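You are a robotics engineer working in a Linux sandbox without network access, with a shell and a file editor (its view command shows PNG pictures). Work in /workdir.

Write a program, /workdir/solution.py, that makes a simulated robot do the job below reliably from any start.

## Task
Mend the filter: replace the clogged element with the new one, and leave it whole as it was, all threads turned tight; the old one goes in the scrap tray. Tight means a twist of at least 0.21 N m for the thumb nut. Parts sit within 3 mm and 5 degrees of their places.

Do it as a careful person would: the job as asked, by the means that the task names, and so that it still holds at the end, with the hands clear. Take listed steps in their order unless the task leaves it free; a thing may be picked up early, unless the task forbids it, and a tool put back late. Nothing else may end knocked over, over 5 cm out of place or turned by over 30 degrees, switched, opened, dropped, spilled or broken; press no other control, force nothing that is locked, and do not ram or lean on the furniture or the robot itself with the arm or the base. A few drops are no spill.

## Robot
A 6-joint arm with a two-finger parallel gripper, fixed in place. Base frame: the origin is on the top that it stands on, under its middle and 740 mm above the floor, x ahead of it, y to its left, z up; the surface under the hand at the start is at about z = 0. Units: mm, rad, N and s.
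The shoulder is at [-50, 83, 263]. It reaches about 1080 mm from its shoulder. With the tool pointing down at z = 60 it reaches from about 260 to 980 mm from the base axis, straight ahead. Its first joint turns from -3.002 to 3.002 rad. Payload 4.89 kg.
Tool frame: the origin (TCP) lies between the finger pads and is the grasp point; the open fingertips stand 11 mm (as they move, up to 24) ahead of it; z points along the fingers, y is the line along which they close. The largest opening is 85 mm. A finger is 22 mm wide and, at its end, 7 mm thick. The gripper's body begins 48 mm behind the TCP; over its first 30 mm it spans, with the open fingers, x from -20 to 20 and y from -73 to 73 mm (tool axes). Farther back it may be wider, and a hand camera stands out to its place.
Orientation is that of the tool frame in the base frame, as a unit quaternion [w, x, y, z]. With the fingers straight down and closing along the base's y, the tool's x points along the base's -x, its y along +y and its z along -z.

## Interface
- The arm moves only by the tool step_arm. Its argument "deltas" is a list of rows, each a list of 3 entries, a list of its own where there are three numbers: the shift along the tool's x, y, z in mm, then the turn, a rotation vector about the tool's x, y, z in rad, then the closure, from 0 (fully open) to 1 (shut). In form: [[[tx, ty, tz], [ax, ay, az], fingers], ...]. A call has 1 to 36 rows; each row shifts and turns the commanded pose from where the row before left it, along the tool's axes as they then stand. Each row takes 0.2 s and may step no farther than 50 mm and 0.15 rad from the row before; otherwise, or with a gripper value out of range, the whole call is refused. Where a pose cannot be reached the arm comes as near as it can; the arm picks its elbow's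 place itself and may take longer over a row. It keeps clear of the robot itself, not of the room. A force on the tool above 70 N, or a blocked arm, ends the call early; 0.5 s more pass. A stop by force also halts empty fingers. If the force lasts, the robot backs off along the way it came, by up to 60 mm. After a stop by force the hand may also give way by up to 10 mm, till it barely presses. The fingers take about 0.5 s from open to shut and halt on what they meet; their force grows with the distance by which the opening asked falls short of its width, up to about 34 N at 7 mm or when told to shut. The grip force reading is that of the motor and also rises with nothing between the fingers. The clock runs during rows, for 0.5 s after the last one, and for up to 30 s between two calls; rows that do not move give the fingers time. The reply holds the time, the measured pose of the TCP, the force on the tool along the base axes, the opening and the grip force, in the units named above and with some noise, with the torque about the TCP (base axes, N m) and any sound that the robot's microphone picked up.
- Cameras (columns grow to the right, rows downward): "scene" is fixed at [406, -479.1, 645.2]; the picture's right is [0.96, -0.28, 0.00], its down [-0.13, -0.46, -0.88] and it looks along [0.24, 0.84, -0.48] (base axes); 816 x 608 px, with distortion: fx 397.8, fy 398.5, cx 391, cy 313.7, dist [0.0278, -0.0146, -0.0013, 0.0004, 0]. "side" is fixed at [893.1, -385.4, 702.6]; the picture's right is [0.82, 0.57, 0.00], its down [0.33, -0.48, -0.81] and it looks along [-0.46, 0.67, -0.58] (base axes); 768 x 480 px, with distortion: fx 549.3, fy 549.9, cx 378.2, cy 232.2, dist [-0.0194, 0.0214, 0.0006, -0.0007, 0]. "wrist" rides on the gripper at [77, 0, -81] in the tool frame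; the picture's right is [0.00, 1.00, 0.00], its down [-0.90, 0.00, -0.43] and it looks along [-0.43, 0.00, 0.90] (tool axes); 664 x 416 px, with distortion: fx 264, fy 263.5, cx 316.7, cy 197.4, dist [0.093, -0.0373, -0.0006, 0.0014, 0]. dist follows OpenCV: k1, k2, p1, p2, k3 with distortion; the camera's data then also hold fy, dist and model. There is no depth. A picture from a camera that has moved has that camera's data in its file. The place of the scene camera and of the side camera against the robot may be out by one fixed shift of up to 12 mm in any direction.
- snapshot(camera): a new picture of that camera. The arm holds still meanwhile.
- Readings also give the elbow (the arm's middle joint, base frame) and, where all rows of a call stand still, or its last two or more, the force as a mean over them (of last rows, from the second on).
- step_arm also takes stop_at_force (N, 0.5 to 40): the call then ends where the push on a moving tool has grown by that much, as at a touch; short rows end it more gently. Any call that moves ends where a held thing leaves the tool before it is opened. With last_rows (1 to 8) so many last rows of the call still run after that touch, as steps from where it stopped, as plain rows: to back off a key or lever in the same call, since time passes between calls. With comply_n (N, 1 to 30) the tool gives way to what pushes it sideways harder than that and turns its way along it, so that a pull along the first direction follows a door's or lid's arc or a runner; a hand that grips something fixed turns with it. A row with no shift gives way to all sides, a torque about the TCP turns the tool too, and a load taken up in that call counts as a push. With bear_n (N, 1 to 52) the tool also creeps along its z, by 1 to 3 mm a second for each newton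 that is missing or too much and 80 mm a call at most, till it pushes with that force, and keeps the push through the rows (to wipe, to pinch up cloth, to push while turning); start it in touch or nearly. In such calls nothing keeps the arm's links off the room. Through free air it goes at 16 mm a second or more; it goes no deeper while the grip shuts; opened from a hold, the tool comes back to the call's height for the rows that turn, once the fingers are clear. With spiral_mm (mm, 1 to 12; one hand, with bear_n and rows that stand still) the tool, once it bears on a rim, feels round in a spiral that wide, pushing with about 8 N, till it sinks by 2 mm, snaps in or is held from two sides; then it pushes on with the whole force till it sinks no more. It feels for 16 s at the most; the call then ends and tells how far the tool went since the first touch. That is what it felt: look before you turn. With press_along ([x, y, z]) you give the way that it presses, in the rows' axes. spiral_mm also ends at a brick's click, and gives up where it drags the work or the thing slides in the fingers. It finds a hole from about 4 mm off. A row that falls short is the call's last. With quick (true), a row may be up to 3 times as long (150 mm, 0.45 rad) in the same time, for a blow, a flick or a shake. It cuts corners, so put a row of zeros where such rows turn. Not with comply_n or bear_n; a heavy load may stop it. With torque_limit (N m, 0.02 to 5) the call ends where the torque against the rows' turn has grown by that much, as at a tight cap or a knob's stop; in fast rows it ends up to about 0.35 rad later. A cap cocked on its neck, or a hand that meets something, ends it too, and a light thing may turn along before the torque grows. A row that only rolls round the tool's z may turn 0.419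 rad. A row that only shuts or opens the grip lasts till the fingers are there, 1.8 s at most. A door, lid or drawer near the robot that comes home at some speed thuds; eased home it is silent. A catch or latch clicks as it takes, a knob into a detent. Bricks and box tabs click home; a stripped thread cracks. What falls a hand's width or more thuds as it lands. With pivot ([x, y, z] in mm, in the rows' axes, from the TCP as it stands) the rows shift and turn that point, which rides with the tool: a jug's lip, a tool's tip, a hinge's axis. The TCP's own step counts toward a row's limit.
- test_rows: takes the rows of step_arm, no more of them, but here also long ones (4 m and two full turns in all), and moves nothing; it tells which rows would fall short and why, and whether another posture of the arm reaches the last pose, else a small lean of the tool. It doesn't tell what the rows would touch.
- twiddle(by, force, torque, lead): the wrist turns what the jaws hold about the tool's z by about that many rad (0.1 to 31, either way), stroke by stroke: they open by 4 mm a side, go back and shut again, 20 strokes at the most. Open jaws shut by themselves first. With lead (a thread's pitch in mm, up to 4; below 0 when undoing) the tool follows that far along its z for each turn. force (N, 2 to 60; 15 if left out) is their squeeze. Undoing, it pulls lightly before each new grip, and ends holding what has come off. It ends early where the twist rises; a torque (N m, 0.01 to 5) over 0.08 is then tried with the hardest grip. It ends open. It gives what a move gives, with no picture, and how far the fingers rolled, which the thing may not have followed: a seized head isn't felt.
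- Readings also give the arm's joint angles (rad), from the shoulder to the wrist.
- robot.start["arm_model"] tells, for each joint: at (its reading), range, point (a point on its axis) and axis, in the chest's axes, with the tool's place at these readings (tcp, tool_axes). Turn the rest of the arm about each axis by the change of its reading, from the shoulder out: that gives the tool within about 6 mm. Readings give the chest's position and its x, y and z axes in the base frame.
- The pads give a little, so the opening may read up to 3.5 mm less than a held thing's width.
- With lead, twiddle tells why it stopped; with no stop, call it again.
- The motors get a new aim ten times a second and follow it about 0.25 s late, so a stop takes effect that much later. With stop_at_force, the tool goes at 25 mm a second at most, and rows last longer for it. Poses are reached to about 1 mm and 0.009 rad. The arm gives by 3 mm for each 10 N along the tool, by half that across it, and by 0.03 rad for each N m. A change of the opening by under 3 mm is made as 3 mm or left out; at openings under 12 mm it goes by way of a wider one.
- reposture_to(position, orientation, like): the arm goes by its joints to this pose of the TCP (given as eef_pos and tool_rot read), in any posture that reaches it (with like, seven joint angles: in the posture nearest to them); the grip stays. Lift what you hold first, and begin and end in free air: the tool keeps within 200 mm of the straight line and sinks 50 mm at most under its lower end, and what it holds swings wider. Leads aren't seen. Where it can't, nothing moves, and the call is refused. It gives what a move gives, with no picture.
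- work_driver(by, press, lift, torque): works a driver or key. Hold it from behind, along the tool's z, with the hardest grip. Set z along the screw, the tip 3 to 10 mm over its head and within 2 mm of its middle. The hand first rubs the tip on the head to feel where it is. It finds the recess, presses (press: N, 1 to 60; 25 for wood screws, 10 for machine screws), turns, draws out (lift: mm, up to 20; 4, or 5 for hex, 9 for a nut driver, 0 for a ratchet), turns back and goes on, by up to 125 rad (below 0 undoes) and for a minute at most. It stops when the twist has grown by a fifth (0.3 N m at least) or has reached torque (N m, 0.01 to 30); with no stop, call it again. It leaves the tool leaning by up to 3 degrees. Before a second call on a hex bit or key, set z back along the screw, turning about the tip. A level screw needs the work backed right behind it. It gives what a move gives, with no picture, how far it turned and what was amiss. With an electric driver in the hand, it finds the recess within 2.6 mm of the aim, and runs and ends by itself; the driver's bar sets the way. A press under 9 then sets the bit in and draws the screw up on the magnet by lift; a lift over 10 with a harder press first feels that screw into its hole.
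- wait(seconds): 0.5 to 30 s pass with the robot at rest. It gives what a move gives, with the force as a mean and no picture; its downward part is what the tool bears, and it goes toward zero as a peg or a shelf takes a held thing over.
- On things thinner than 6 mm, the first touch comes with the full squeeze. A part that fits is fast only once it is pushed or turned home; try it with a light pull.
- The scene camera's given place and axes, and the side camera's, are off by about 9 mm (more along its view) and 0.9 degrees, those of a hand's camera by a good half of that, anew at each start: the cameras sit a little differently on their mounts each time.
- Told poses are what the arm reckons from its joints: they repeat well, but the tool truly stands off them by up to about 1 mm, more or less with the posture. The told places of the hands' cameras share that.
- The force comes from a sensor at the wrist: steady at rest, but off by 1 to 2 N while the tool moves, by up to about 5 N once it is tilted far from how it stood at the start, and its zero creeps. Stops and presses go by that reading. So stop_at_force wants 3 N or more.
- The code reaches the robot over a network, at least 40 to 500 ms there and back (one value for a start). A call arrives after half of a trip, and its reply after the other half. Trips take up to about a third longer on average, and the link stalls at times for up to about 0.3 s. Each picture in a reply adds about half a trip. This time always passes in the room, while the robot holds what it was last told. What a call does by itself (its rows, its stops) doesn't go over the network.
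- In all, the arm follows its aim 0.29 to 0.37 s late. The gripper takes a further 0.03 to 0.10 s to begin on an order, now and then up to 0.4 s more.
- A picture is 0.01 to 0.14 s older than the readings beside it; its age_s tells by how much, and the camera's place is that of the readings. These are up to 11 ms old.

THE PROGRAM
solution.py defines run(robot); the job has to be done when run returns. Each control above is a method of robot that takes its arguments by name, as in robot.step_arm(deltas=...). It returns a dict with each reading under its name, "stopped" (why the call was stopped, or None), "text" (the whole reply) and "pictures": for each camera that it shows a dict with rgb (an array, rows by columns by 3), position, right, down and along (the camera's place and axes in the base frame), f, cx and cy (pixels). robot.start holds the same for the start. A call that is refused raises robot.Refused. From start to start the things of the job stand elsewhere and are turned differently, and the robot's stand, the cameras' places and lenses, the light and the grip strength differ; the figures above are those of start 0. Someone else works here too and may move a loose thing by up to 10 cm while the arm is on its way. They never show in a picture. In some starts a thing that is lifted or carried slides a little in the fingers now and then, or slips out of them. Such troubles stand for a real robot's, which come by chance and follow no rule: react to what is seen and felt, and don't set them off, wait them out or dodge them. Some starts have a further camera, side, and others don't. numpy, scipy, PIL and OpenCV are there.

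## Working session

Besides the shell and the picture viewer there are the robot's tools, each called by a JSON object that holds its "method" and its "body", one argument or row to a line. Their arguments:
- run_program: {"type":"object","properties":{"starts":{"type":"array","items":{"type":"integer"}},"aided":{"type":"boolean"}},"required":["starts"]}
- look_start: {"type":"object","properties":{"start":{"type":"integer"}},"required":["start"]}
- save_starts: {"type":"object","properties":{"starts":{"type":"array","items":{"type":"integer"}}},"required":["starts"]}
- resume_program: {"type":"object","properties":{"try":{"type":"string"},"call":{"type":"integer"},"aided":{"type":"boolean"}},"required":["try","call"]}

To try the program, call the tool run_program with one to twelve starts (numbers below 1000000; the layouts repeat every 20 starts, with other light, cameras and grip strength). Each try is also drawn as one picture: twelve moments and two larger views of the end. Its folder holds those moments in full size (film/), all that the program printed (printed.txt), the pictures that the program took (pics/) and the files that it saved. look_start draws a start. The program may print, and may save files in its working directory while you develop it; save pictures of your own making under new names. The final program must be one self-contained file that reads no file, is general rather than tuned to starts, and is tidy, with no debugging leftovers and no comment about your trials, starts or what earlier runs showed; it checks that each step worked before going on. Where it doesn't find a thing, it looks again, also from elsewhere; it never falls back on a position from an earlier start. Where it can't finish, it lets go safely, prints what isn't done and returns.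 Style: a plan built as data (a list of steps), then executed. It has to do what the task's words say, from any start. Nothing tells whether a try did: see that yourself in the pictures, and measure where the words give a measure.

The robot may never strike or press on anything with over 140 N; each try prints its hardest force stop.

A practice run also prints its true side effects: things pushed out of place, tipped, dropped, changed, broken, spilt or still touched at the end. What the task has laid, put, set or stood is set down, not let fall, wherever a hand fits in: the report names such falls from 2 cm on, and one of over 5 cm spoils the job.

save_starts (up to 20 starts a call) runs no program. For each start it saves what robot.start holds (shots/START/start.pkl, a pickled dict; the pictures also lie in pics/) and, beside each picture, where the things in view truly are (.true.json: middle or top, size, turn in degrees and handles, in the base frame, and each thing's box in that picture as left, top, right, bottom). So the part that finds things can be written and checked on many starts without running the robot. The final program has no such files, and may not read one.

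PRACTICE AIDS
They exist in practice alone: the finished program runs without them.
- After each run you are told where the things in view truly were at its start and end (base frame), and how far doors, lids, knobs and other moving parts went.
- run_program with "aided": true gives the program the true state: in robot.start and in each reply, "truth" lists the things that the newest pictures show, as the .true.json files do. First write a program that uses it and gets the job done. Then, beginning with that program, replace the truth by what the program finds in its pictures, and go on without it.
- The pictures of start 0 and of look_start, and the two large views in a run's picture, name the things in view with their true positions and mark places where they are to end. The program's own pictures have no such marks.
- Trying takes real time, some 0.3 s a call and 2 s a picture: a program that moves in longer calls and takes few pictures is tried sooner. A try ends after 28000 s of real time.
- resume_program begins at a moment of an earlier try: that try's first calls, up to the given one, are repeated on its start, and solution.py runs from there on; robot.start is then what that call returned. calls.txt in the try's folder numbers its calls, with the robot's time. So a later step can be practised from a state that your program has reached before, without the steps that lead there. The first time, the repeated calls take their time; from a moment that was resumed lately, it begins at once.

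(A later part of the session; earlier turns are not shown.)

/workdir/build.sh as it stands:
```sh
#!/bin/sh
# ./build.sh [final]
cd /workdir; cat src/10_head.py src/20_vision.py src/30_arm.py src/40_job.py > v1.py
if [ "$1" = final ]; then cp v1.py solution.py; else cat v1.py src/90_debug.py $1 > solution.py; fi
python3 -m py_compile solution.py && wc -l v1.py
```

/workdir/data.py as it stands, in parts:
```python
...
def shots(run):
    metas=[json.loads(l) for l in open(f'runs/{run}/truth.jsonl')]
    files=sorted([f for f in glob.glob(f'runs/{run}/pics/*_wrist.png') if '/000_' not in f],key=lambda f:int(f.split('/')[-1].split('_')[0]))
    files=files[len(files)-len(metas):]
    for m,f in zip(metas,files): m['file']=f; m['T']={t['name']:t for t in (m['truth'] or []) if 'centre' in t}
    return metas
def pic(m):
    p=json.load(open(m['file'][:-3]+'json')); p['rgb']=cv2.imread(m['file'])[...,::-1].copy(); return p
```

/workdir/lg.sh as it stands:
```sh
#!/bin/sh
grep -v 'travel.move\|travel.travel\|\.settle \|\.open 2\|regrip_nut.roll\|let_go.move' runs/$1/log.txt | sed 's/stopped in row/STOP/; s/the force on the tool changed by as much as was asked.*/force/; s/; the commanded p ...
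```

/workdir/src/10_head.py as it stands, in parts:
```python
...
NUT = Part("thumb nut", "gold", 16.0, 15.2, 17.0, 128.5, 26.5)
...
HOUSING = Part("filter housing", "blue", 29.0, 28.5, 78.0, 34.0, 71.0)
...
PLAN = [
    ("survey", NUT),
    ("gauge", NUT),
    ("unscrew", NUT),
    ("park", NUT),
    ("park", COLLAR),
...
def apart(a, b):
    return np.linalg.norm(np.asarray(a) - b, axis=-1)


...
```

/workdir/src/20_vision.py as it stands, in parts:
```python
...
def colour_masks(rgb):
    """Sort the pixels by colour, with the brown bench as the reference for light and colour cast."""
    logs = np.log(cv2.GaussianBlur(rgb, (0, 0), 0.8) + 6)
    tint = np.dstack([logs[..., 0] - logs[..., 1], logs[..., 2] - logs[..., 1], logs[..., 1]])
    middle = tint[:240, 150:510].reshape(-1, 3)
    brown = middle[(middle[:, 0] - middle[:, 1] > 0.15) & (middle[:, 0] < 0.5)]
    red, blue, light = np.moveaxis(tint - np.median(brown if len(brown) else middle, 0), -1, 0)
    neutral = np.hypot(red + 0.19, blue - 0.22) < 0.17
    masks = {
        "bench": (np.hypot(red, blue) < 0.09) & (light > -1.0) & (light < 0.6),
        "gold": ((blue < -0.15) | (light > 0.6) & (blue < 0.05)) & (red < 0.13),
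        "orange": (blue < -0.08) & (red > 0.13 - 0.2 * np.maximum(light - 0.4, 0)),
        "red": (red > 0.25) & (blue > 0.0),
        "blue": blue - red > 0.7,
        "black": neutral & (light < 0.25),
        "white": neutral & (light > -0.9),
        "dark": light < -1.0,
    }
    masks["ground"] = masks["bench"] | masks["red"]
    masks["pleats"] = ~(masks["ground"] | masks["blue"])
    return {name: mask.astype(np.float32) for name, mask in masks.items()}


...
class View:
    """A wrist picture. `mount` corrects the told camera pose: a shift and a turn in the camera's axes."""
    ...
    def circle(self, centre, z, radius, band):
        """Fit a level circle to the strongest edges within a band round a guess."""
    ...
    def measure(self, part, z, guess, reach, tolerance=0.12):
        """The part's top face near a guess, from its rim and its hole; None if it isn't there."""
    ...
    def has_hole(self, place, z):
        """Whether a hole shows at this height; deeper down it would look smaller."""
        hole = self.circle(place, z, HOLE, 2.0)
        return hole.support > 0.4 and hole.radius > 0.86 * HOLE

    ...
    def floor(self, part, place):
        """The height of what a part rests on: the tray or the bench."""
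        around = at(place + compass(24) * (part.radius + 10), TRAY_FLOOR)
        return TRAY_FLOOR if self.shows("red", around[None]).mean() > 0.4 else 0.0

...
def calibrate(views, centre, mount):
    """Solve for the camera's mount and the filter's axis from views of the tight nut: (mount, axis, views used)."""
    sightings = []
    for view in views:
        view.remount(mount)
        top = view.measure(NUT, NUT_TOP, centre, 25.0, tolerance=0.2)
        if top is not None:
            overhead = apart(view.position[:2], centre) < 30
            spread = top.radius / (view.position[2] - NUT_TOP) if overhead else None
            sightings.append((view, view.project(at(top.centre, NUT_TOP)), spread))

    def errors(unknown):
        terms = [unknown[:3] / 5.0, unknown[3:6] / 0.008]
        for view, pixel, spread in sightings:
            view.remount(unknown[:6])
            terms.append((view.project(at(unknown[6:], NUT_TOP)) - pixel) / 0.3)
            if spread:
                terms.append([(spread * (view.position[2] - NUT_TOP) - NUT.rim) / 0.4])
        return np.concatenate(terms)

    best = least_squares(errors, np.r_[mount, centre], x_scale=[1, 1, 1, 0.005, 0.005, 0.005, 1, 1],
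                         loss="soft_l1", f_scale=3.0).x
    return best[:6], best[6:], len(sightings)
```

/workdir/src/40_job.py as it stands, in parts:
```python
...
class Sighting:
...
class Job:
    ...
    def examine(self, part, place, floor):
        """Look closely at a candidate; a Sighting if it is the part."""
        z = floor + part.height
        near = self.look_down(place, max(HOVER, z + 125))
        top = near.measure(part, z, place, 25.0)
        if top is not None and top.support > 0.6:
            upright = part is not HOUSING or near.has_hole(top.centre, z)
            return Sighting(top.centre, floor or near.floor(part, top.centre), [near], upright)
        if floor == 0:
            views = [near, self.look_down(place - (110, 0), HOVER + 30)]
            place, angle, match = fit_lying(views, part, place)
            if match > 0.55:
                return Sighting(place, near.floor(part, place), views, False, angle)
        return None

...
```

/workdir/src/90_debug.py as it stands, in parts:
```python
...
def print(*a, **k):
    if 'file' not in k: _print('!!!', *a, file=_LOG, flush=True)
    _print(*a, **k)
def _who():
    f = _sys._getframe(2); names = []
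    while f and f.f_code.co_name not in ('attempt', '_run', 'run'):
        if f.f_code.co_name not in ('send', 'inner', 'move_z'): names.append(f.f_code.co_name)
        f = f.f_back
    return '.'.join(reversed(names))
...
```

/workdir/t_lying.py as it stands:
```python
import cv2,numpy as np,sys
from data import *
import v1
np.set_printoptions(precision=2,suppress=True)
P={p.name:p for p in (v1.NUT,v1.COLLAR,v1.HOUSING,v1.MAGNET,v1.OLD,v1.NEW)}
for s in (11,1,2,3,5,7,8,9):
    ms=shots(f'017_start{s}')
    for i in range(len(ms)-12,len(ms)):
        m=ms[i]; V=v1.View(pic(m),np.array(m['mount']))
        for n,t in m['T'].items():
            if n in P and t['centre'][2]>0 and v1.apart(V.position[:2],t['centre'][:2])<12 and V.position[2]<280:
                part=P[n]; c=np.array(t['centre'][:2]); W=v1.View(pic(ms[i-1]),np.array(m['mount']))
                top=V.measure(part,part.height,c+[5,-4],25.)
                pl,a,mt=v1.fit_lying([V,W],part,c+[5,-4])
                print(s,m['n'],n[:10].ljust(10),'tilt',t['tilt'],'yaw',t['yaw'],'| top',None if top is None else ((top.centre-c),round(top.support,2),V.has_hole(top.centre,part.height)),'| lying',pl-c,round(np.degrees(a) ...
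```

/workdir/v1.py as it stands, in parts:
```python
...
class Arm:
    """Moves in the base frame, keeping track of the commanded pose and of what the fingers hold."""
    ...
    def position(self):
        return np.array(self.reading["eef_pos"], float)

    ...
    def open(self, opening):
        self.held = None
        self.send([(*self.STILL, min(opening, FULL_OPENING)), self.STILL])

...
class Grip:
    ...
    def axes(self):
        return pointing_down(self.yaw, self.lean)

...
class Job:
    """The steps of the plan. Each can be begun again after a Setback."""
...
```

View /workdir/view/a.png

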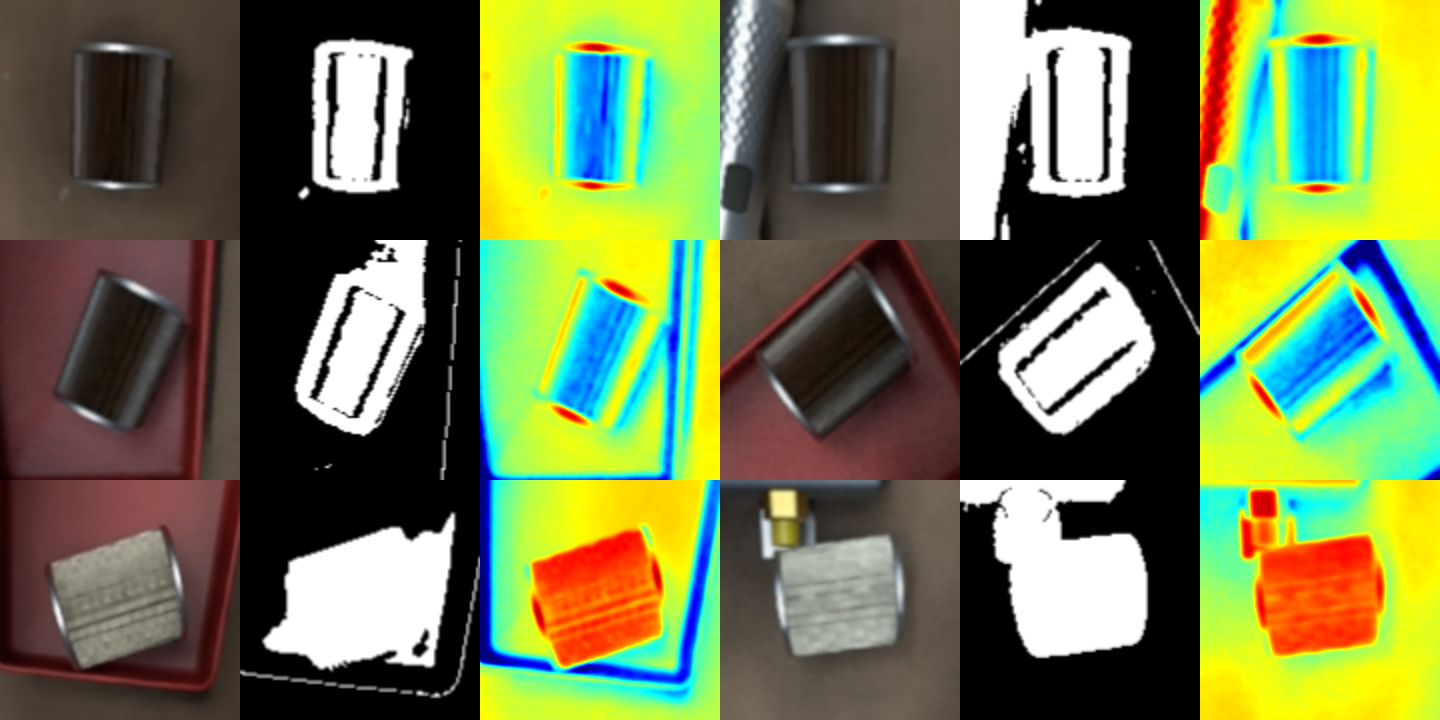

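```bash
cd /workdir && python3 - <<'E'
def sub(s,a,b):
    assert s.count(a)==1,(s.count(a),a)
    return s.replace(a,b)
p='src/20_vision.py'; s=open(p).read()
s=sub(s,'"red": (red > 0.25) & (blue > 0.0),','"red": (red > 0.25) & (blue > 0.0) | (red > 0.05) & (blue > 0.12),')
s=sub(s,'''    masks["pleats"] = ~(masks["ground"] | masks["blue"])''','''    masks["pleats"] = ndimage.binary_closing(~(masks["ground"] | masks["blue"]), np.ones((5, 5)))''')
open(p,'w').write(s)
p='src/40_job.py'; s=open(p).read()
s=sub(s,'''        if top is not None and top.support > 0.6:
            upright = part is not HOUSING or near.has_hole(top.centre, z)
            return Sighting(top.centre, floor or near.floor(part, top.centre), [near], upright)
''','''        if top is not None:
            holed = near.has_hole(top.centre, z)
            if holed or part is HOUSING and top.support > 0.6:
                return Sighting(top.centre, floor or near.floor(part, top.centre), [near], holed)
''')
open(p,'w').write(s)
E
./build.sh; python3 t_lying.py | grep -v 'tilt 0\|tilt 180'; python3 t_lying.py | grep 'tilt 0\|tilt 180' | grep -c True_
cat > t_survey.py <<'E'
# hole test on all nadir looks of earlier runs
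import glob,numpy as np,v1
from data import *
P={p.name:p for p in (v1.NUT,v1.COLLAR,v1.HOUSING,v1.MAGNET,v1.OLD,v1.NEW)}
res={}
for r in sorted(glob.glob('runs/01[357]_*')):
    r=r[5:]
    for m in shots(r):
        if 'locate.look_down' not in m['who']: continue
        V=v1.View(pic(m),np.array(m['mount']))
        for n,t in m['T'].items():
            if n in P and t['tilt'] in (0,180) and v1.apart(V.position[:2],t['centre'][:2])<12 and abs(t['centre'][2]-P[n].height/2)<5:
                top=V.measure(P[n],P[n].height,np.array(t['centre'][:2]),25.)
                if top is None: print('none',r,m['n'],n); continue
                h=V.circle(top.centre,P[n].height,v1.HOLE,2.0); res.setdefault(n,[]).append((h.radius,h.support,top.support,top.radius))
for n,v in res.items(): v=np.array(v); print(n,len(v),v.min(0).round(2),v.max(0).round(2))
E
python3 t_survey.py
```

```text
1062 v1.py
11 237 new elemen tilt 55 yaw -69.0 | top None | lying [ 4.04 -0.13] 14 0.73
1 206 new elemen tilt 90 yaw 36.0 | top None | lying [-0.67  0.39] -54 0.94
2 190 clogged el tilt 90 yaw 87.0 | top None | lying [ 0.43 -0.97] -6 0.76
2 195 new elemen tilt 90 yaw -164.0 | top None | lying [ 1.78 -0.81] -75 0.88
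3 203 clogged el tilt 90 yaw -90.0 | top None | lying [ 0.5  -0.68] -3 0.69
5 200 clogged el tilt 90 yaw 66.0 | top None | lying [-0.3  -0.03] -26 0.8
5 205 new elemen tilt 90 yaw 7.0 | top None | lying [-0.71 -0.42] -82 0.78
7 189 filter hou tilt 90 yaw 41.0 | top None | lying [0.83 0.55] -49 0.95
7 204 new elemen tilt 90 yaw -156.0 | top None | lying [0.57 0.51] -67 0.78
8 196 filter hou tilt 90 yaw -44.0 | top (array([16.91, 15.98]), np.float64(0.4), np.False_) | lying [0.16 1.33] 46 0.87
8 211 new elemen tilt 90 yaw -166.0 | top None | lying [0.49 0.97] -77 0.92
9 189 filter hou tilt 90 yaw -31.0 | top None | lying [-0.68 -0.51] 59 0.94
9 199 clogged el tilt 90 yaw 36.0 | top None | lying [-0.04 -0.6 ] -54 0.83
31
sealing collar 16 [ 4.92  1.    1.   12.38] [ 5.1   1.    1.   12.53]
new element 28 [ 4.9   1.    1.   20.31] [ 5.14  1.    1.   20.66]
magnet ring 22 [ 4.97  0.97  0.77 15.58] [ 5.29  1.    0.97 16.3 ]
filter housing 16 [ 4.34  0.63  0.97 28.3 ] [ 5.34  0.98  1.   28.65]
thumb nut 15 [ 4.64  1.    0.98 14.87] [ 4.97  1.    1.   15.12]
```

```bash
cd /workdir && cat > src/x_inject.py <<'E'
# fault injection for practice
_cfg = {}
def _setup(robot):
    seed = int(abs(robot.start['eef_pos'][0]) * 10) + SEED
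    rng = _cfg['rng'] = np.random.default_rng(seed)
    carries = [(s, p) for s, p in PLAN if s in ('park', 'scrap', 'fit')]
    w = np.array([WEIGHT.get(p.name, 1.0) for s, p in carries])
    _cfg['drops'] = [carries[i] for i in rng.choice(len(carries), DROPS, replace=False, p=w / w.sum())]
    _cfg['flip'] = dict(FLIPS[seed % len(FLIPS)])
    print('INJECT', [(s, p.name) for s, p in _cfg['drops']], [p.name for p in _cfg['flip']])
_att2 = attempt
def attempt(action, *a):
    _cfg['step'] = (action.__name__, a[0] if a else None); _cfg['job'] = action.__self__
    return _att2(action, *a)
_send = Arm.send
def _inj_send(self, rows, **opt):
    if self.held and not opt and _cfg['step'] in _cfg['drops'] and len(rows) > 2 and abs(rows[0][0][2]) < 1 and np.hypot(*rows[0][0][:2]) > 3 and self.aim[2] > 150 and 'reposition' not in _who():
        _cfg['drops'].remove(_cfg['step'])
        p, R, ds = self.aim.copy(), self.axes.copy(), []
        for r in rows:
            p = p + R @ r[0]; R = R @ Rotation.from_rotvec(r[1]).as_matrix(); ds.append(apart(p[:2], _cfg['job'].axis))
        k = int(np.argmin(abs(np.array(ds[:-1]) - _cfg['rng'].uniform(35, 80))))
        held, self.held = self.held, None
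        _send(self, rows[:k + 1] + [(*rows[k + 1][:2], self.width + 10), self.STILL, self.STILL])
        self.held = held
        print('INJECTED DROP', held.name, 'at', round(ds[k]))
        return _send(self, [(*self.STILL, 0.0)])
    return _send(self, rows, **opt)
Arm.send = _inj_send
_exam = Job.examine
def _inj_exam(self, part, *a):
    seen = _exam(self, part, *a)
    if seen and seen.upright and _cfg['step'][0] == 'fit' and _cfg['flip'].get(part, 0) > 0:
        _cfg['flip'][part] -= 1; seen.upright = False; print('FORCED TURN', part.name)
    return seen
Job.examine = _inj_exam
_run3 = run
def run(robot):
    _setup(robot); _run3(robot)
SEED, DROPS = 0, 2
WEIGHT = {'new element': 4, 'clogged element': 3, 'filter housing': 2}
FLIPS = [[(NUT, 2)], [(HOUSING, 2)]]
E
./build.sh src/x_inject.py
```

```text
1062 v1.py
```

{"method": "run_program", "body": {
  "starts": [0,1,4,6,13,17,18,19],
  "aided": true
}}

```text
start 0: the program ran to its end; ended at 1421 s after 674 calls; force stops 0; side effects: none; picture: runs/018_start0/film.png
truly, at the start (base frame, mm): new element middle [617.0, 298.0, 25.0], turned -60.0 degrees; filter housing middle [500.0, 190.0, 73.0], turned 0.0 degrees; sealing collar middle [500.0, 190.0, 116.0], turned 0.0 degrees; thumb nut middle [500.0, 190.0, 129.0], turned 0.0 degrees; scrap tray top [600.0, 83.0, 4.0], turned 42.0 degrees; leaflet middle [509.0, 455.0, 133.0], turned -3.0 degrees
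truly, at the end (base frame, mm): new element middle [500.0, 191.0, 65.0], turned -57.0 degrees; filter housing middle [500.0, 190.0, 73.0], turned -4.0 degrees; sealing collar middle [500.0, 190.0, 117.0], turned 5.0 degrees; thumb nut middle [390.0, 270.0, 9.0], turned -3.0 degrees; clogged element middle [599.0, 83.0, 29.0], turned 0.0 degrees; scrap tray top [600.0, 83.0, 4.0], turned 42.0 degrees; scrap tray middle [600.0, 83.0, 15.0], turned -138.0 degrees; leaflet middle [509.0, 455.0, 133.0], turned -3.0 degrees
INJECT [('park', 'filter housing'), ('fit', 'new element')] ['thumb nut']
INJECTED DROP filter housing at 67
Setback: the filter housing slipped out of the fingers; trying again.
Setback: the new element is no longer where it was; trying again.
INJECTED DROP new element at 42
Setback: the new element slipped out of the fingers; trying again.
FORCED TURN thumb nut
FORCED TURN thumb nut
Setback: the thumb nut isn't well between the fingers; trying again.
Setback: the thumb nut isn't well between the fingers; trying again.
Setback: the thumb nut isn't well between the fingers; trying again.
Setback: the thumb nut isn't well between the fingers; trying again.
Setback: the nut didn't run down its thread; trying again.
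Setback: the fingers missed the thumb nut; trying again.
Setback: the fingers missed the thumb nut; trying again.
Setback: the fingers missed the thumb nut; trying again.
Setback: the fingers missed the thumb nut; trying again.
Setback: the fingers missed the thumb nut; giving up.
Stopped because it failed too often. Not done: screw_down (thumb nut), tighten (thumb nut), inspect (thumb nut).
Setback: the arm was stopped on its way; trying again.

start 1: the program ran to its end; ended at 392 s after 232 calls; force stops 0; side effects: filter new on the floor; picture: runs/018_start1/film.png
truly, at the start (base frame, mm): new element middle [600.0, 37.0, 25.0], turned -11.0 degrees; filter housing middle [500.0, 140.0, 73.0], turned 0.0 degrees; sealing collar middle [500.0, 140.0, 116.0], turned 0.0 degrees; thumb nut middle [500.0, 140.0, 129.0], turned 0.0 degrees; scrap tray top [724.0, 180.0, 4.0], turned 7.0 degrees; leaflet middle [569.0, 410.0, 133.0], turned -15.0 degrees
truly, at the end (base frame, mm): new element middle [708.0, -233.0, -719.0], turned -66.0 degrees; magnet ring middle [353.0, 288.0, 6.0], turned 0.0 degrees; filter housing middle [584.0, 232.0, 39.0], turned -155.0 degrees; sealing collar middle [440.0, 260.0, 5.0], turned 0.0 degrees; thumb nut middle [500.0, 8.0, 9.0], turned -149.0 degrees; clogged element middle [724.0, 180.0, 29.0], turned 0.0 degrees; scrap tray top [724.0, 180.0, 4.0], turned 7.0 degrees; torch middle [880.0, -35.0, 22.0], turned -13.0 degrees; scrap tray middle [724.0, 180.0, 15.0], turned -173.0 degrees
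INJECT [('fit', 'new element'), ('park', 'filter housing')] ['filter housing']
INJECTED DROP filter housing at 75
Setback: the filter housing slipped out of the fingers; trying again.
Setback: the fingers missed the new element; trying again.
INJECTED DROP new element at 70
Setback: the new element slipped out of the fingers; trying again.
Stopped because the new element is nowhere to be seen. Not done: fit (new element), fit (magnet ring), fit (filter housing), fit (sealing collar), fit (thumb nut), screw_down (thumb nut), tighten (thumb nut), inspect (thumb nut).

start 4: the program ran to its end; ended at 613 s after 332 calls; force stops 0; side effects: none; picture: runs/018_start4/film.png
truly, at the start (base frame, mm): new element middle [437.0, 81.0, 25.0], turned 100.0 degrees; filter housing middle [400.0, 190.0, 73.0], turned 0.0 degrees; sealing collar middle [400.0, 190.0, 116.0], turned 0.0 degrees; thumb nut middle [400.0, 190.0, 129.0], turned 0.0 degrees; scrap tray top [650.0, 300.0, 4.0], turned 180.0 degrees; scrap tray middle [650.0, 300.0, 15.0], turned 0.0 degrees; leaflet middle [383.0, 502.0, 133.0], turned -2.0 degrees
truly, at the end (base frame, mm): new element middle [401.0, 190.0, 65.0], turned 100.0 degrees; magnet ring middle [400.0, 191.0, 96.0], turned 0.0 degrees; filter housing middle [609.0, 130.0, 29.0], turned -90.0 degrees; sealing collar middle [493.0, 294.0, 5.0], turned 0.0 degrees; thumb nut middle [399.0, 322.0, 9.0], turned 149.0 degrees; clogged element middle [651.0, 302.0, 29.0], turned 8.0 degrees; scrap tray top [650.0, 300.0, 4.0], turned -180.0 degrees; scrap tray middle [650.0, 300.0, 15.0], turned 0.0 degrees; torch middle [780.0, 15.0, 22.0], turned -13.0 degrees
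INJECT [('fit', 'sealing collar'), ('fit', 'filter housing')] ['filter housing']
FORCED TURN filter housing
Stopped because the filter housing cannot be stood up. Not done: fit (filter housing), fit (sealing collar), fit (thumb nut), screw_down (thumb nut), tighten (thumb nut), inspect (thumb nut).

start 6: the program ran to its end; ended at 1147 s after 636 calls; force stops 0; side effects: none; picture: runs/018_start6/film.png
truly, at the start (base frame, mm): new element middle [486.0, 162.0, 25.0], turned -88.0 degrees; filter housing middle [400.0, 90.0, 73.0], turned 0.0 degrees; sealing collar middle [400.0, 90.0, 116.0], turned 0.0 degrees; thumb nut middle [400.0, 90.0, 129.0], turned 0.0 degrees; scrap tray top [650.0, 200.0, 4.0], turned 180.0 degrees; scrap tray middle [650.0, 200.0, 15.0], turned 0.0 degrees
truly, at the end (base frame, mm): 
INJECT [('scrap', 'clogged element'), ('park', 'magnet ring')] ['thumb nut']
INJECTED DROP magnet ring at 70
Setback: the magnet ring slipped out of the fingers; trying again.
INJECTED DROP clogged element at 75
Setback: the clogged element slipped out of the fingers; trying again.
Setback: the fingers missed the new element; trying again.
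FORCED TURN thumb nut
FORCED TURN thumb nut
Setback: the thumb nut isn't well between the fingers; trying again.
Setback: the thumb nut isn't well between the fingers; trying again.
Setback: the thumb nut isn't well between the fingers; trying again.
Setback: the nut didn't run down its thread; trying again.
Setback: the fingers missed the thumb nut; trying again.
Setback: the fingers missed the thumb nut; trying again.
Setback: the fingers missed the thumb nut; trying again.
Setback: the fingers missed the thumb nut; trying again.
Setback: the fingers missed the thumb nut; giving up.
Stopped because it failed too often. Not done: screw_down (thumb nut), tighten (thumb nut), inspect (thumb nut).
Setback: the arm was stopped on its way; trying again.

start 13: the program ran to its end; ended at 659 s after 310 calls; force stops 0; side effects: filter bowl on the floor; picture: runs/018_start13/film.png
truly, at the start (base frame, mm): new element middle [783.0, 172.0, 25.0], turned -99.0 degrees; filter housing middle [550.0, 190.0, 73.0], turned 0.0 degrees; sealing collar middle [550.0, 190.0, 116.0], turned 0.0 degrees; thumb nut middle [550.0, 190.0, 129.0], turned 0.0 degrees; scrap tray top [800.0, 300.0, 4.0], turned 180.0 degrees; leaflet middle [436.0, 381.0, 133.0], turned -7.0 degrees
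truly, at the end (base frame, mm): new element middle [550.0, 189.0, 65.0], turned -100.0 degrees; magnet ring middle [550.0, 190.0, 96.0], turned 0.0 degrees; filter housing middle [679.0, -1921.0, -711.0], turned -169.0 degrees; sealing collar middle [442.0, 110.0, 5.0], turned 0.0 degrees; thumb nut middle [550.0, 57.0, 9.0], turned -151.0 degrees; clogged element middle [800.0, 299.0, 29.0], turned 0.0 degrees; scrap tray top [800.0, 300.0, 4.0], turned 180.0 degrees
INJECT [('fit', 'sealing collar'), ('fit', 'filter housing')] ['filter housing']
FORCED TURN filter housing
FORCED TURN filter housing
INJECTED DROP filter housing at 50
Setback: the filter housing slipped out of the fingers; trying again.
Stopped because the filter housing is nowhere to be seen. Not done: fit (filter housing), fit (sealing collar), fit (thumb nut), screw_down (thumb nut), tighten (thumb nut), inspect (thumb nut).

start 17: the program ran to its end; ended at 502 s after 268 calls; force stops 0; side effects: filter old was dropped, not set down; picture: runs/018_start17/film.png
truly, at the start (base frame, mm): new element middle [605.0, 269.0, 25.0], turned 156.0 degrees; filter housing middle [550.0, 190.0, 73.0], turned 0.0 degrees; sealing collar middle [550.0, 190.0, 116.0], turned 0.0 degrees; thumb nut middle [550.0, 190.0, 129.0], turned 0.0 degrees; scrap tray top [840.0, 194.0, 4.0], turned -66.0 degrees
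truly, at the end (base frame, mm): new element middle [605.0, 269.0, 25.0], turned 156.0 degrees; magnet ring middle [658.0, 110.0, 6.0], turned 0.0 degrees; filter housing middle [442.0, 109.0, 39.0], turned -84.0 degrees; sealing collar middle [490.0, 310.0, 5.0], turned 0.0 degrees; thumb nut middle [551.0, 58.0, 9.0], turned 150.0 degrees; clogged element middle [1143.0, 445.0, 21.0], turned -134.0 degrees; scrap tray top [842.0, 196.0, 4.0], turned -64.0 degrees
INJECT [('scrap', 'clogged element'), ('park', 'filter housing')] ['thumb nut']
INJECTED DROP filter housing at 67
Setback: the filter housing slipped out of the fingers; trying again.
INJECTED DROP clogged element at 48
Setback: the clogged element slipped out of the fingers; trying again.
Stopped because the clogged element is nowhere to be seen. Not done: scrap (clogged element), fit (new element), fit (magnet ring), fit (filter housing), fit (sealing collar), fit (thumb nut), screw_down (thumb nut), tighten (thumb nut), inspect (thumb nut).

start 18: the program ran to its end; ended at 519 s after 316 calls; force stops 0; side effects: none; picture: runs/018_start18/film.png
truly, at the start (base frame, mm): new element middle [759.0, 94.0, 25.0], turned 143.0 degrees; filter housing middle [450.0, 90.0, 73.0], turned 0.0 degrees; sealing collar middle [450.0, 90.0, 116.0], turned 0.0 degrees; thumb nut middle [450.0, 90.0, 129.0], turned 0.0 degrees; scrap tray top [630.0, -13.0, 4.0], turned -82.0 degrees; scrap tray middle [630.0, -13.0, 15.0], turned 98.0 degrees; leaflet middle [512.0, 261.0, 133.0], turned 0.0 degrees
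truly, at the end (base frame, mm): new element middle [450.0, 90.0, 65.0], turned -146.0 degrees; magnet ring middle [450.0, 91.0, 96.0], turned 7.0 degrees; filter housing middle [146.0, 60.0, 29.0], turned 170.0 degrees; sealing collar middle [513.0, -114.0, 5.0], turned 0.0 degrees; thumb nut middle [450.0, -43.0, 9.0], turned -140.0 degrees; clogged element middle [631.0, -14.0, 29.0], turned -1.0 degrees; scrap tray top [631.0, -14.0, 4.0], turned -83.0 degrees; torch middle [830.0, -85.0, 22.0], turned -13.0 degrees
INJECT [('fit', 'new element'), ('fit', 'filter housing')] ['thumb nut']
INJECTED DROP new element at 48
Setback: the new element slipped out of the fingers; trying again.
INJECTED DROP filter housing at 48
Setback: the filter housing slipped out of the fingers; trying again.
Stopped because the filter housing is nowhere to be seen. Not done: fit (filter housing), fit (sealing collar), fit (thumb nut), screw_down (thumb nut), tighten (thumb nut), inspect (thumb nut).

start 19: the program ran to its end; ended at 853 s after 503 calls; force stops 0; side effects: none; picture: runs/018_start19/film.png
truly, at the start (base frame, mm): new element middle [871.0, 156.0, 25.0], turned 44.0 degrees; filter housing middle [550.0, 90.0, 73.0], turned 0.0 degrees; sealing collar middle [550.0, 90.0, 116.0], turned 0.0 degrees; thumb nut middle [550.0, 90.0, 129.0], turned 0.0 degrees; scrap tray top [724.0, 154.0, 4.0], turned 166.0 degrees; leaflet middle [462.0, 370.0, 133.0], turned -8.0 degrees; scrap tray middle [724.0, 154.0, 15.0], turned -14.0 degrees
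truly, at the end (base frame, mm): new element middle [550.0, 91.0, 65.0], turned 40.0 degrees; filter housing middle [550.0, 90.0, 73.0], turned 43.0 degrees; sealing collar middle [550.0, 90.0, 117.0], turned 36.0 degrees; thumb nut middle [550.0, 90.0, 130.0], turned -122.0 degrees; clogged element middle [723.0, 155.0, 29.0], turned 0.0 degrees; scrap tray top [724.0, 154.0, 4.0], turned 166.0 degrees; scrap tray middle [724.0, 154.0, 15.0], turned -14.0 degrees; torch middle [930.0, -85.0, 22.0], turned -13.0 degrees
INJECT [('park', 'sealing collar'), ('fit', 'filter housing')] ['thumb nut']
INJECTED DROP sealing collar at 67
Setback: the sealing collar slipped out of the fingers; trying again.
INJECTED DROP filter housing at 45
Setback: the filter housing slipped out of the fingers; trying again.
Setback: the filter housing didn't go onto the stud; trying again.
FORCED TURN thumb nut
FORCED TURN thumb nut
Setback: the thumb nut slipped out of the fingers; trying again.
Stopped because the thumb nut is nowhere to be seen. Not done: screw_down (thumb nut), tighten (thumb nut), inspect (thumb nut).
```

```bash
cd /workdir; ./lg.sh 018_start4 210 | sed -n "/===== fit \['filter housing/,\$p" | grep -v 'SNAP\|patches\|candidates' | head -120
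```

```text
===== fit ['filter housing'] axis [399.64 190.2 ] mount [-2.23 -8.61  9.83] [-0.21 -0.26  0.44]
222 t 400.1 fit.take.open._inj_send 2  p [399.9, 190.2, 185.0] F [0.5, -0.22, -0.98] Tz -0.01 w 84.8 j6 0.161 
223 t 401.6 fit.take.locate.search.look_down.move._inj_send 3  p [399.1, 190.3, 279.9] F [0.7, 0.2, -1.1] Tz -0.02 w 84.8 j6 0.161 
       measure ['filter housing', 78.0, ([535.26, 126.49])] -> [535.26 126.71] r 28.57 sup 1.00
       has_hole [([535.26, 126.71]), 78.0] -> False
       examine ['filter housing', ([535.26, 126.49]), 0.0] -> (([535.26, 126.71]), 0.0, np.False_, None)
       free_place [] -> [607.64 134.2 ]
       best_grip ['filter housing'] -> Grip(place=([535.26, 126.71]), low=(51.0), width=58.0, yaw=(0.0), lean=(0.0))
230 t 410.2 fit.take.reposition.hover.settle._inj_send 1  p [536.0, 127.0, 115.0] F [1.0, 0.1, -0.6] Tz -0.01 w 80.0 j6 -0.014 
231 t 412.9 fit.take.reposition.close_on.feel._inj_send 9 {'saf': 5.0} p [535.6, 126.5, 70.8] F [0.2, 0.0, -0.6] Tz -0.01 w 80.0 j6 -0.014 
232 t 415.3 fit.take.reposition.close_on.grasp._inj_send 7  p [535.6, 126.4, 70.9] F [0.23, -0.2, -0.27] Tz -0.01 w 57.9 j6 -0.014 
233 t 418.4 fit.take.reposition.move._inj_send 11  p [535.7, 126.7, 236.0] F [0.7, -0.1, -2.2] Tz -0.01 w 57.9 j6 -0.014 
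234 t 419.9 fit.take.reposition.move._inj_send 3  p [608.0, 134.3, 235.6] F [0.3, 0.2, -2.1] Tz 0.01 w 57.9 j6 0.002 
235 t 427.1 fit.take.reposition.lower.feel._inj_send 32 {'saf': 5.0} p [608.5, 134.5, 78.6] F [0.7, 0.4, -1.8] Tz -0.02 w 57.9 j6 0.002 
236 t 429.8 fit.take.reposition.lower.feel._inj_send 18 {'saf': 4.0} p [608.3, 134.3, 70.7] F [1.3, -0.2, -0.1] Tz 0.01 w 57.9 j6 0.002 STOP 10: force
237 t 431.2 fit.take.reposition.let_go.open._inj_send 2  p [608.3, 134.3, 70.6] F [1.11, 0.17, -0.21] Tz 0.01 w 72.3 j6 0.002 
239 t 433.9 fit.take.open._inj_send 2  p [608.3, 134.5, 100.5] F [0.96, -0.15, -0.55] Tz -0.02 w 85.1 j6 0.002 
240 t 435.8 fit.take.locate.search.look_down.move._inj_send 5  p [607.9, 134.2, 279.9] F [1.1, 0.2, -1.0] Tz -0.02 w 85.1 j6 0.002 
       measure ['filter housing', 78.0, ([607.25, 135.25])] -> [607.79 134.85] r 28.52 sup 1.00
       has_hole [([607.79, 134.85]), 78.0] -> True
       examine ['filter housing', ([607.25, 135.25]), 0.0] -> (([607.79, 134.85]), 0.0, np.True_, None)
!!! FORCED TURN filter housing
       free_place [] -> [607.64 134.2 ]
247 t 447.6 fit.take.reposition.close_on.feel._inj_send 14 {'saf': 5.0} p [619.3, 134.3, 45.0] F [1.7, 1.5, 0.6] Tz 0.09 w 80.3 j6 0.0 
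248 t 450.2 fit.take.reposition.close_on.grasp._inj_send 7  p [619.4, 134.3, 45.1] F [1.94, 1.53, 0.85] Tz 0.09 w 57.9 j6 -0.002 
249 t 452.1 fit.take.reposition.move._inj_send 5  p [618.6, 134.5, 110.5] F [2.0, 1.3, -1.6] Tz 0.07 w 57.9 j6 0.0 
250 t 455.3 fit.take.reposition.move._inj_send 12  p [602.6, 133.5, 110.2] F [-0.1, 0.1, -3.6] Tz -0.01 w 57.9 j6 -0.007 
251 t 458.8 fit.take.reposition.lower.feel._inj_send 13 {'saf': 5.0} p [602.9, 133.2, 48.9] F [-0.2, -0.1, -2.7] Tz 0.03 w 57.9 j6 -0.007 
252 t 461.6 fit.take.reposition.lower.feel._inj_send 18 {'saf': 4.0} p [603.6, 133.4, 39.6] F [-0.3, -0.2, -0.9] Tz 0.01 w 57.9 j6 -0.007 STOP 11: force
253 t 463.1 fit.take.reposition.let_go.open._inj_send 2  p [603.6, 133.4, 39.6] F [-0.14, -0.03, -1.1] Tz 0.0 w 71.7 j6 -0.007 
255 t 466.0 fit.take.open._inj_send 2  p [586.1, 133.2, 63.5] F [0.15, -0.05, -1.86] Tz -0.01 w 85.1 j6 -0.007 
256 t 468.1 fit.take.locate.search.look_down.move._inj_send 6  p [585.5, 133.5, 280.1] F [-0.7, 0.0, -1.9] Tz -0.01 w 85.1 j6 -0.007 
259 t 472.5 fit.take.locate.search.look_down.move._inj_send 3  p [610.5, 133.5, 400.3] F [0.7, 0.3, -0.1] Tz -0.02 w 85.1 j6 -0.005 
       measure ['filter housing', 78.0, ([611.41, 130.75])] -> None
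       fit_lying (([609.82, 129.82]), (0.011461227988865286), (0.8694075345993042))
       examine ['filter housing', ([611.41, 130.75]), 0.0] -> (([609.82, 129.82]), 0.0, False, (0.011461227988865286))
       free_place [] -> [607.64 134.2 ]
268 t 484.7 fit.take.reposition.hover.settle._inj_send 1  p [620.2, 130.0, 115.1] F [1.9, 1.3, 0.3] Tz 0.09 w 80.3 j6 -0.009 
269 t 488.7 fit.take.reposition.close_on.feel._inj_send 16 {'saf': 5.0} p [619.7, 129.7, 34.1] F [2.1, 1.9, 0.9] Tz 0.17 w 80.3 j6 -0.009 
270 t 491.1 fit.take.reposition.close_on.grasp._inj_send 7  p [619.8, 129.7, 34.3] F [1.88, 1.95, 0.86] Tz 0.18 w 57.6 j6 -0.009 
271 t 493.0 fit.take.reposition.move._inj_send 5  p [619.1, 129.9, 108.7] F [1.7, 1.7, -1.5] Tz 0.15 w 57.6 j6 -0.009 
272 t 496.2 fit.take.reposition.move._inj_send 12  p [600.8, 133.2, 108.8] F [0.1, 0.2, -2.8] Tz 0.02 w 57.6 j6 -0.005 
273 t 499.3 fit.take.reposition.lower.feel._inj_send 11 {'saf': 5.0} p [602.1, 133.4, 55.5] F [-0.7, 0.4, -3.0] Tz -0.01 w 57.6 j6 -0.005 
274 t 501.7 fit.take.reposition.lower.feel._inj_send 18 {'saf': 4.0} p [602.1, 133.5, 48.8] F [-0.4, -0.3, -1.1] Tz 0.05 w 57.6 j6 -0.005 STOP 9: force
275 t 503.2 fit.take.reposition.let_go.open._inj_send 2  p [602.1, 133.5, 48.8] F [-0.5, -0.23, -1.22] Tz 0.02 w 71.0 j6 -0.005 
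277 t 506.1 fit.take.open._inj_send 2  p [584.4, 133.1, 73.1] F [-0.04, -0.06, -1.72] Tz -0.02 w 85.1 j6 -0.007 
278 t 508.1 fit.take.locate.search.look_down.move._inj_send 6  p [583.9, 133.3, 280.3] F [-0.5, 0.2, -1.9] Tz -0.01 w 85.1 j6 -0.005 
       measure ['filter housing', 78.0, ([606.86, 133.96])] -> [607.1  134.37] r 28.54 sup 0.96
       has_hole [([607.1 , 134.37]), 78.0] -> False
       examine ['filter housing', ([606.86, 133.96]), 0.0] -> (([607.1 , 134.37]), 0.0, np.False_, None)
       free_place [] -> [607.64 134.2 ]
285 t 520.5 fit.take.reposition.close_on.feel._inj_send 14 {'saf': 5.0} p [617.3, 133.8, 45.1] F [2.1, 1.7, 0.6] Tz 0.15 w 80.0 j6 -0.002 
286 t 523.0 fit.take.reposition.close_on.grasp._inj_send 7  p [617.3, 133.9, 45.2] F [2.09, 1.6, 0.68] Tz 0.11 w 57.6 j6 -0.002 
287 t 524.8 fit.take.reposition.move._inj_send 5  p [617.1, 133.5, 109.7] F [1.6, 1.7, -1.2] Tz 0.12 w 57.6 j6 -0.002 
288 t 528.1 fit.take.reposition.move._inj_send 12  p [600.9, 133.0, 109.4] F [0.1, -0.1, -3.0] Tz 0.02 w 57.6 j6 -0.01 
289 t 531.6 fit.take.reposition.lower.feel._inj_send 13 {'saf': 5.0} p [601.9, 132.5, 46.6] F [-1.1, -0.2, -2.8] Tz 0.0 w 57.6 j6 -0.01 
290 t 534.2 fit.take.reposition.lower.feel._inj_send 18 {'saf': 4.0} p [601.6, 132.8, 38.5] F [-0.4, -0.5, -0.8] Tz 0.05 w 57.6 j6 -0.01 STOP 9: force
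291 t 535.8 fit.take.reposition.let_go.open._inj_send 2  p [601.6, 132.8, 38.5] F [-0.4, -0.37, -1.07] Tz 0.03 w 71.0 j6 -0.01 
293 t 538.7 fit.take.open._inj_send 2  p [584.3, 132.9, 63.2] F [-0.53, -0.32, -1.17] Tz 0.03 w 85.1 j6 -0.01 
294 t 540.8 fit.take.locate.search.look_down.move._inj_send 6  p [583.5, 132.5, 279.7] F [-0.3, -0.6, -1.5] Tz 0.04 w 85.1 j6 -0.012 
297 t 545.2 fit.take.locate.search.look_down.move._inj_send 3  p [608.6, 133.1, 400.0] F [0.7, 0.4, -0.6] Tz -0.04 w 85.1 j6 -0.009 
       measure ['filter housing', 78.0, ([611.37, 129.89])] -> None
       fit_lying (([607.13, 130.41]), (0.0012988980814663265), (0.8896468877792358))
       examine ['filter housing', ([611.37, 129.89]), 0.0] -> (([607.13, 130.41]), 0.0, False, (0.0012988980814663265))
       free_place [] -> [607.64 134.2 ]
306 t 557.5 fit.take.reposition.hover.settle._inj_send 1  p [617.4, 130.3, 115.5] F [1.6, 1.5, 0.4] Tz 0.12 w 80.0 j6 -0.005 
307 t 561.6 fit.take.reposition.close_on.feel._inj_send 16 {'saf': 5.0} p [617.4, 130.1, 35.0] F [2.0, 1.2, 0.6] Tz 0.07 w 80.0 j6 -0.005 
308 t 564.0 fit.take.reposition.close_on.grasp._inj_send 7  p [617.4, 130.1, 34.8] F [1.93, 1.14, 0.44] Tz 0.08 w 57.9 j6 -0.005 
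309 t 565.9 fit.take.reposition.move._inj_send 5  p [616.7, 130.2, 109.3] F [1.7, 1.6, -1.9] Tz 0.14 w 57.9 j6 -0.005 
310 t 569.1 fit.take.reposition.move._inj_send 12  p [601.1, 133.8, 108.7] F [-0.3, 0.1, -3.5] Tz 0.01 w 57.9 j6 -0.002 
311 t 572.1 fit.take.reposition.lower.feel._inj_send 11 {'saf': 5.0} p [601.5, 134.1, 55.5] F [-0.4, -0.2, -2.9] Tz 0.0 w 57.9 j6 -0.002 
312 t 574.7 fit.take.reposition.lower.feel._inj_send 18 {'saf': 4.0} p [601.9, 134.2, 48.8] F [-1.0, -0.9, -0.8] Tz 0.02 w 57.9 j6 -0.002 STOP 9: force
313 t 576.1 fit.take.reposition.let_go.open._inj_send 2  p [601.9, 134.3, 48.8] F [-0.94, -0.48, -1.33] Tz 0.03 w 72.3 j6 -0.002 
315 t 578.8 fit.take.open._inj_send 2  p [584.2, 134.3, 72.6] F [-0.46, 0.44, -2.15] Tz -0.05 w 85.1 j6 0.0 
316 t 580.9 fit.take.locate.search.look_down.move._inj_send 6  p [583.3, 134.3, 280.1] F [-0.1, 0.0, -1.9] Tz -0.01 w 85.1 j6 -0.002 
       measure ['filter housing', 78.0, ([606.7 , 134.66])] -> [607.25 134.71] r 28.50 sup 1.00
       has_hole [([607.25, 134.71]), 78.0] -> False
       examine ['filter housing', ([606.7 , 134.66]), 0.0] -> (([607.25, 134.71]), 0.0, np.False_, None)
       free_place [] -> [607.64 134.2 ]
323 t 593.2 fit.take.reposition.close_on.feel._inj_send 14 {'saf': 5.0} p [618.0, 134.9, 45.0] F [1.3, 1.8, 0.5] Tz 0.14 w 80.3 j6 0.0 
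324 t 595.6 fit.take.reposition.close_on.grasp._inj_send 7  p [618.2, 135.0, 45.2] F [1.55, 1.78, 0.86] Tz 0.18 w 57.9 j6 0.0 
325 t 597.5 fit.take.reposition.move._inj_send 5  p [617.4, 135.0, 109.8] F [1.1, 2.4, -1.7] Tz 0.19 w 57.9 j6 0.0 
326 t 600.7 fit.take.reposition.move._inj_send 12  p [601.3, 135.3, 109.6] F [-0.6, 0.1, -3.1] Tz -0.01 w 57.9 j6 0.002 
327 t 604.2 fit.take.reposition.lower.feel._inj_send 13 {'saf': 5.0} p [602.2, 135.2, 46.7] F [-1.3, 0.2, -3.0] Tz 0.01 w 57.9 j6 0.0 
328 t 606.8 fit.take.reposition.lower.feel._inj_send 18 {'saf': 4.0} p [602.6, 135.0, 39.1] F [-1.7, 0.2, -1.6] Tz -0.03 w 57.9 j6 0.0 STOP 9: force
329 t 608.2 fit.take.reposition.let_go.open._inj_send 2  p [602.6, 135.1, 39.1] F [-1.13, 0.44, -1.41] Tz -0.03 w 72.3 j6 0.0 
331 t 611.2 fit.take.open._inj_send 2  p [584.4, 134.8, 63.5] F [-0.7, 0.11, -2.01] Tz -0.03 w 85.1 j6 0.0 
!!! Stopped because the filter housing cannot be stood up. Not done: fit (filter housing), fit (sealing collar), fit (thumb nut), screw_down (thumb nut), tighten (thumb nut), inspect (thumb nut).
===== withdraw [] axis [399.64 190.2 ] mount [-2.23 -8.61  9.83] [-0.21 -0.26  0.44]
332 t 613.2 withdraw.move._inj_send 6  p [583.0, 134.9, 300.3] F [-0.2, 0.0, -2.2] Tz -0.02 w 85.1 j6 0.0 
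```

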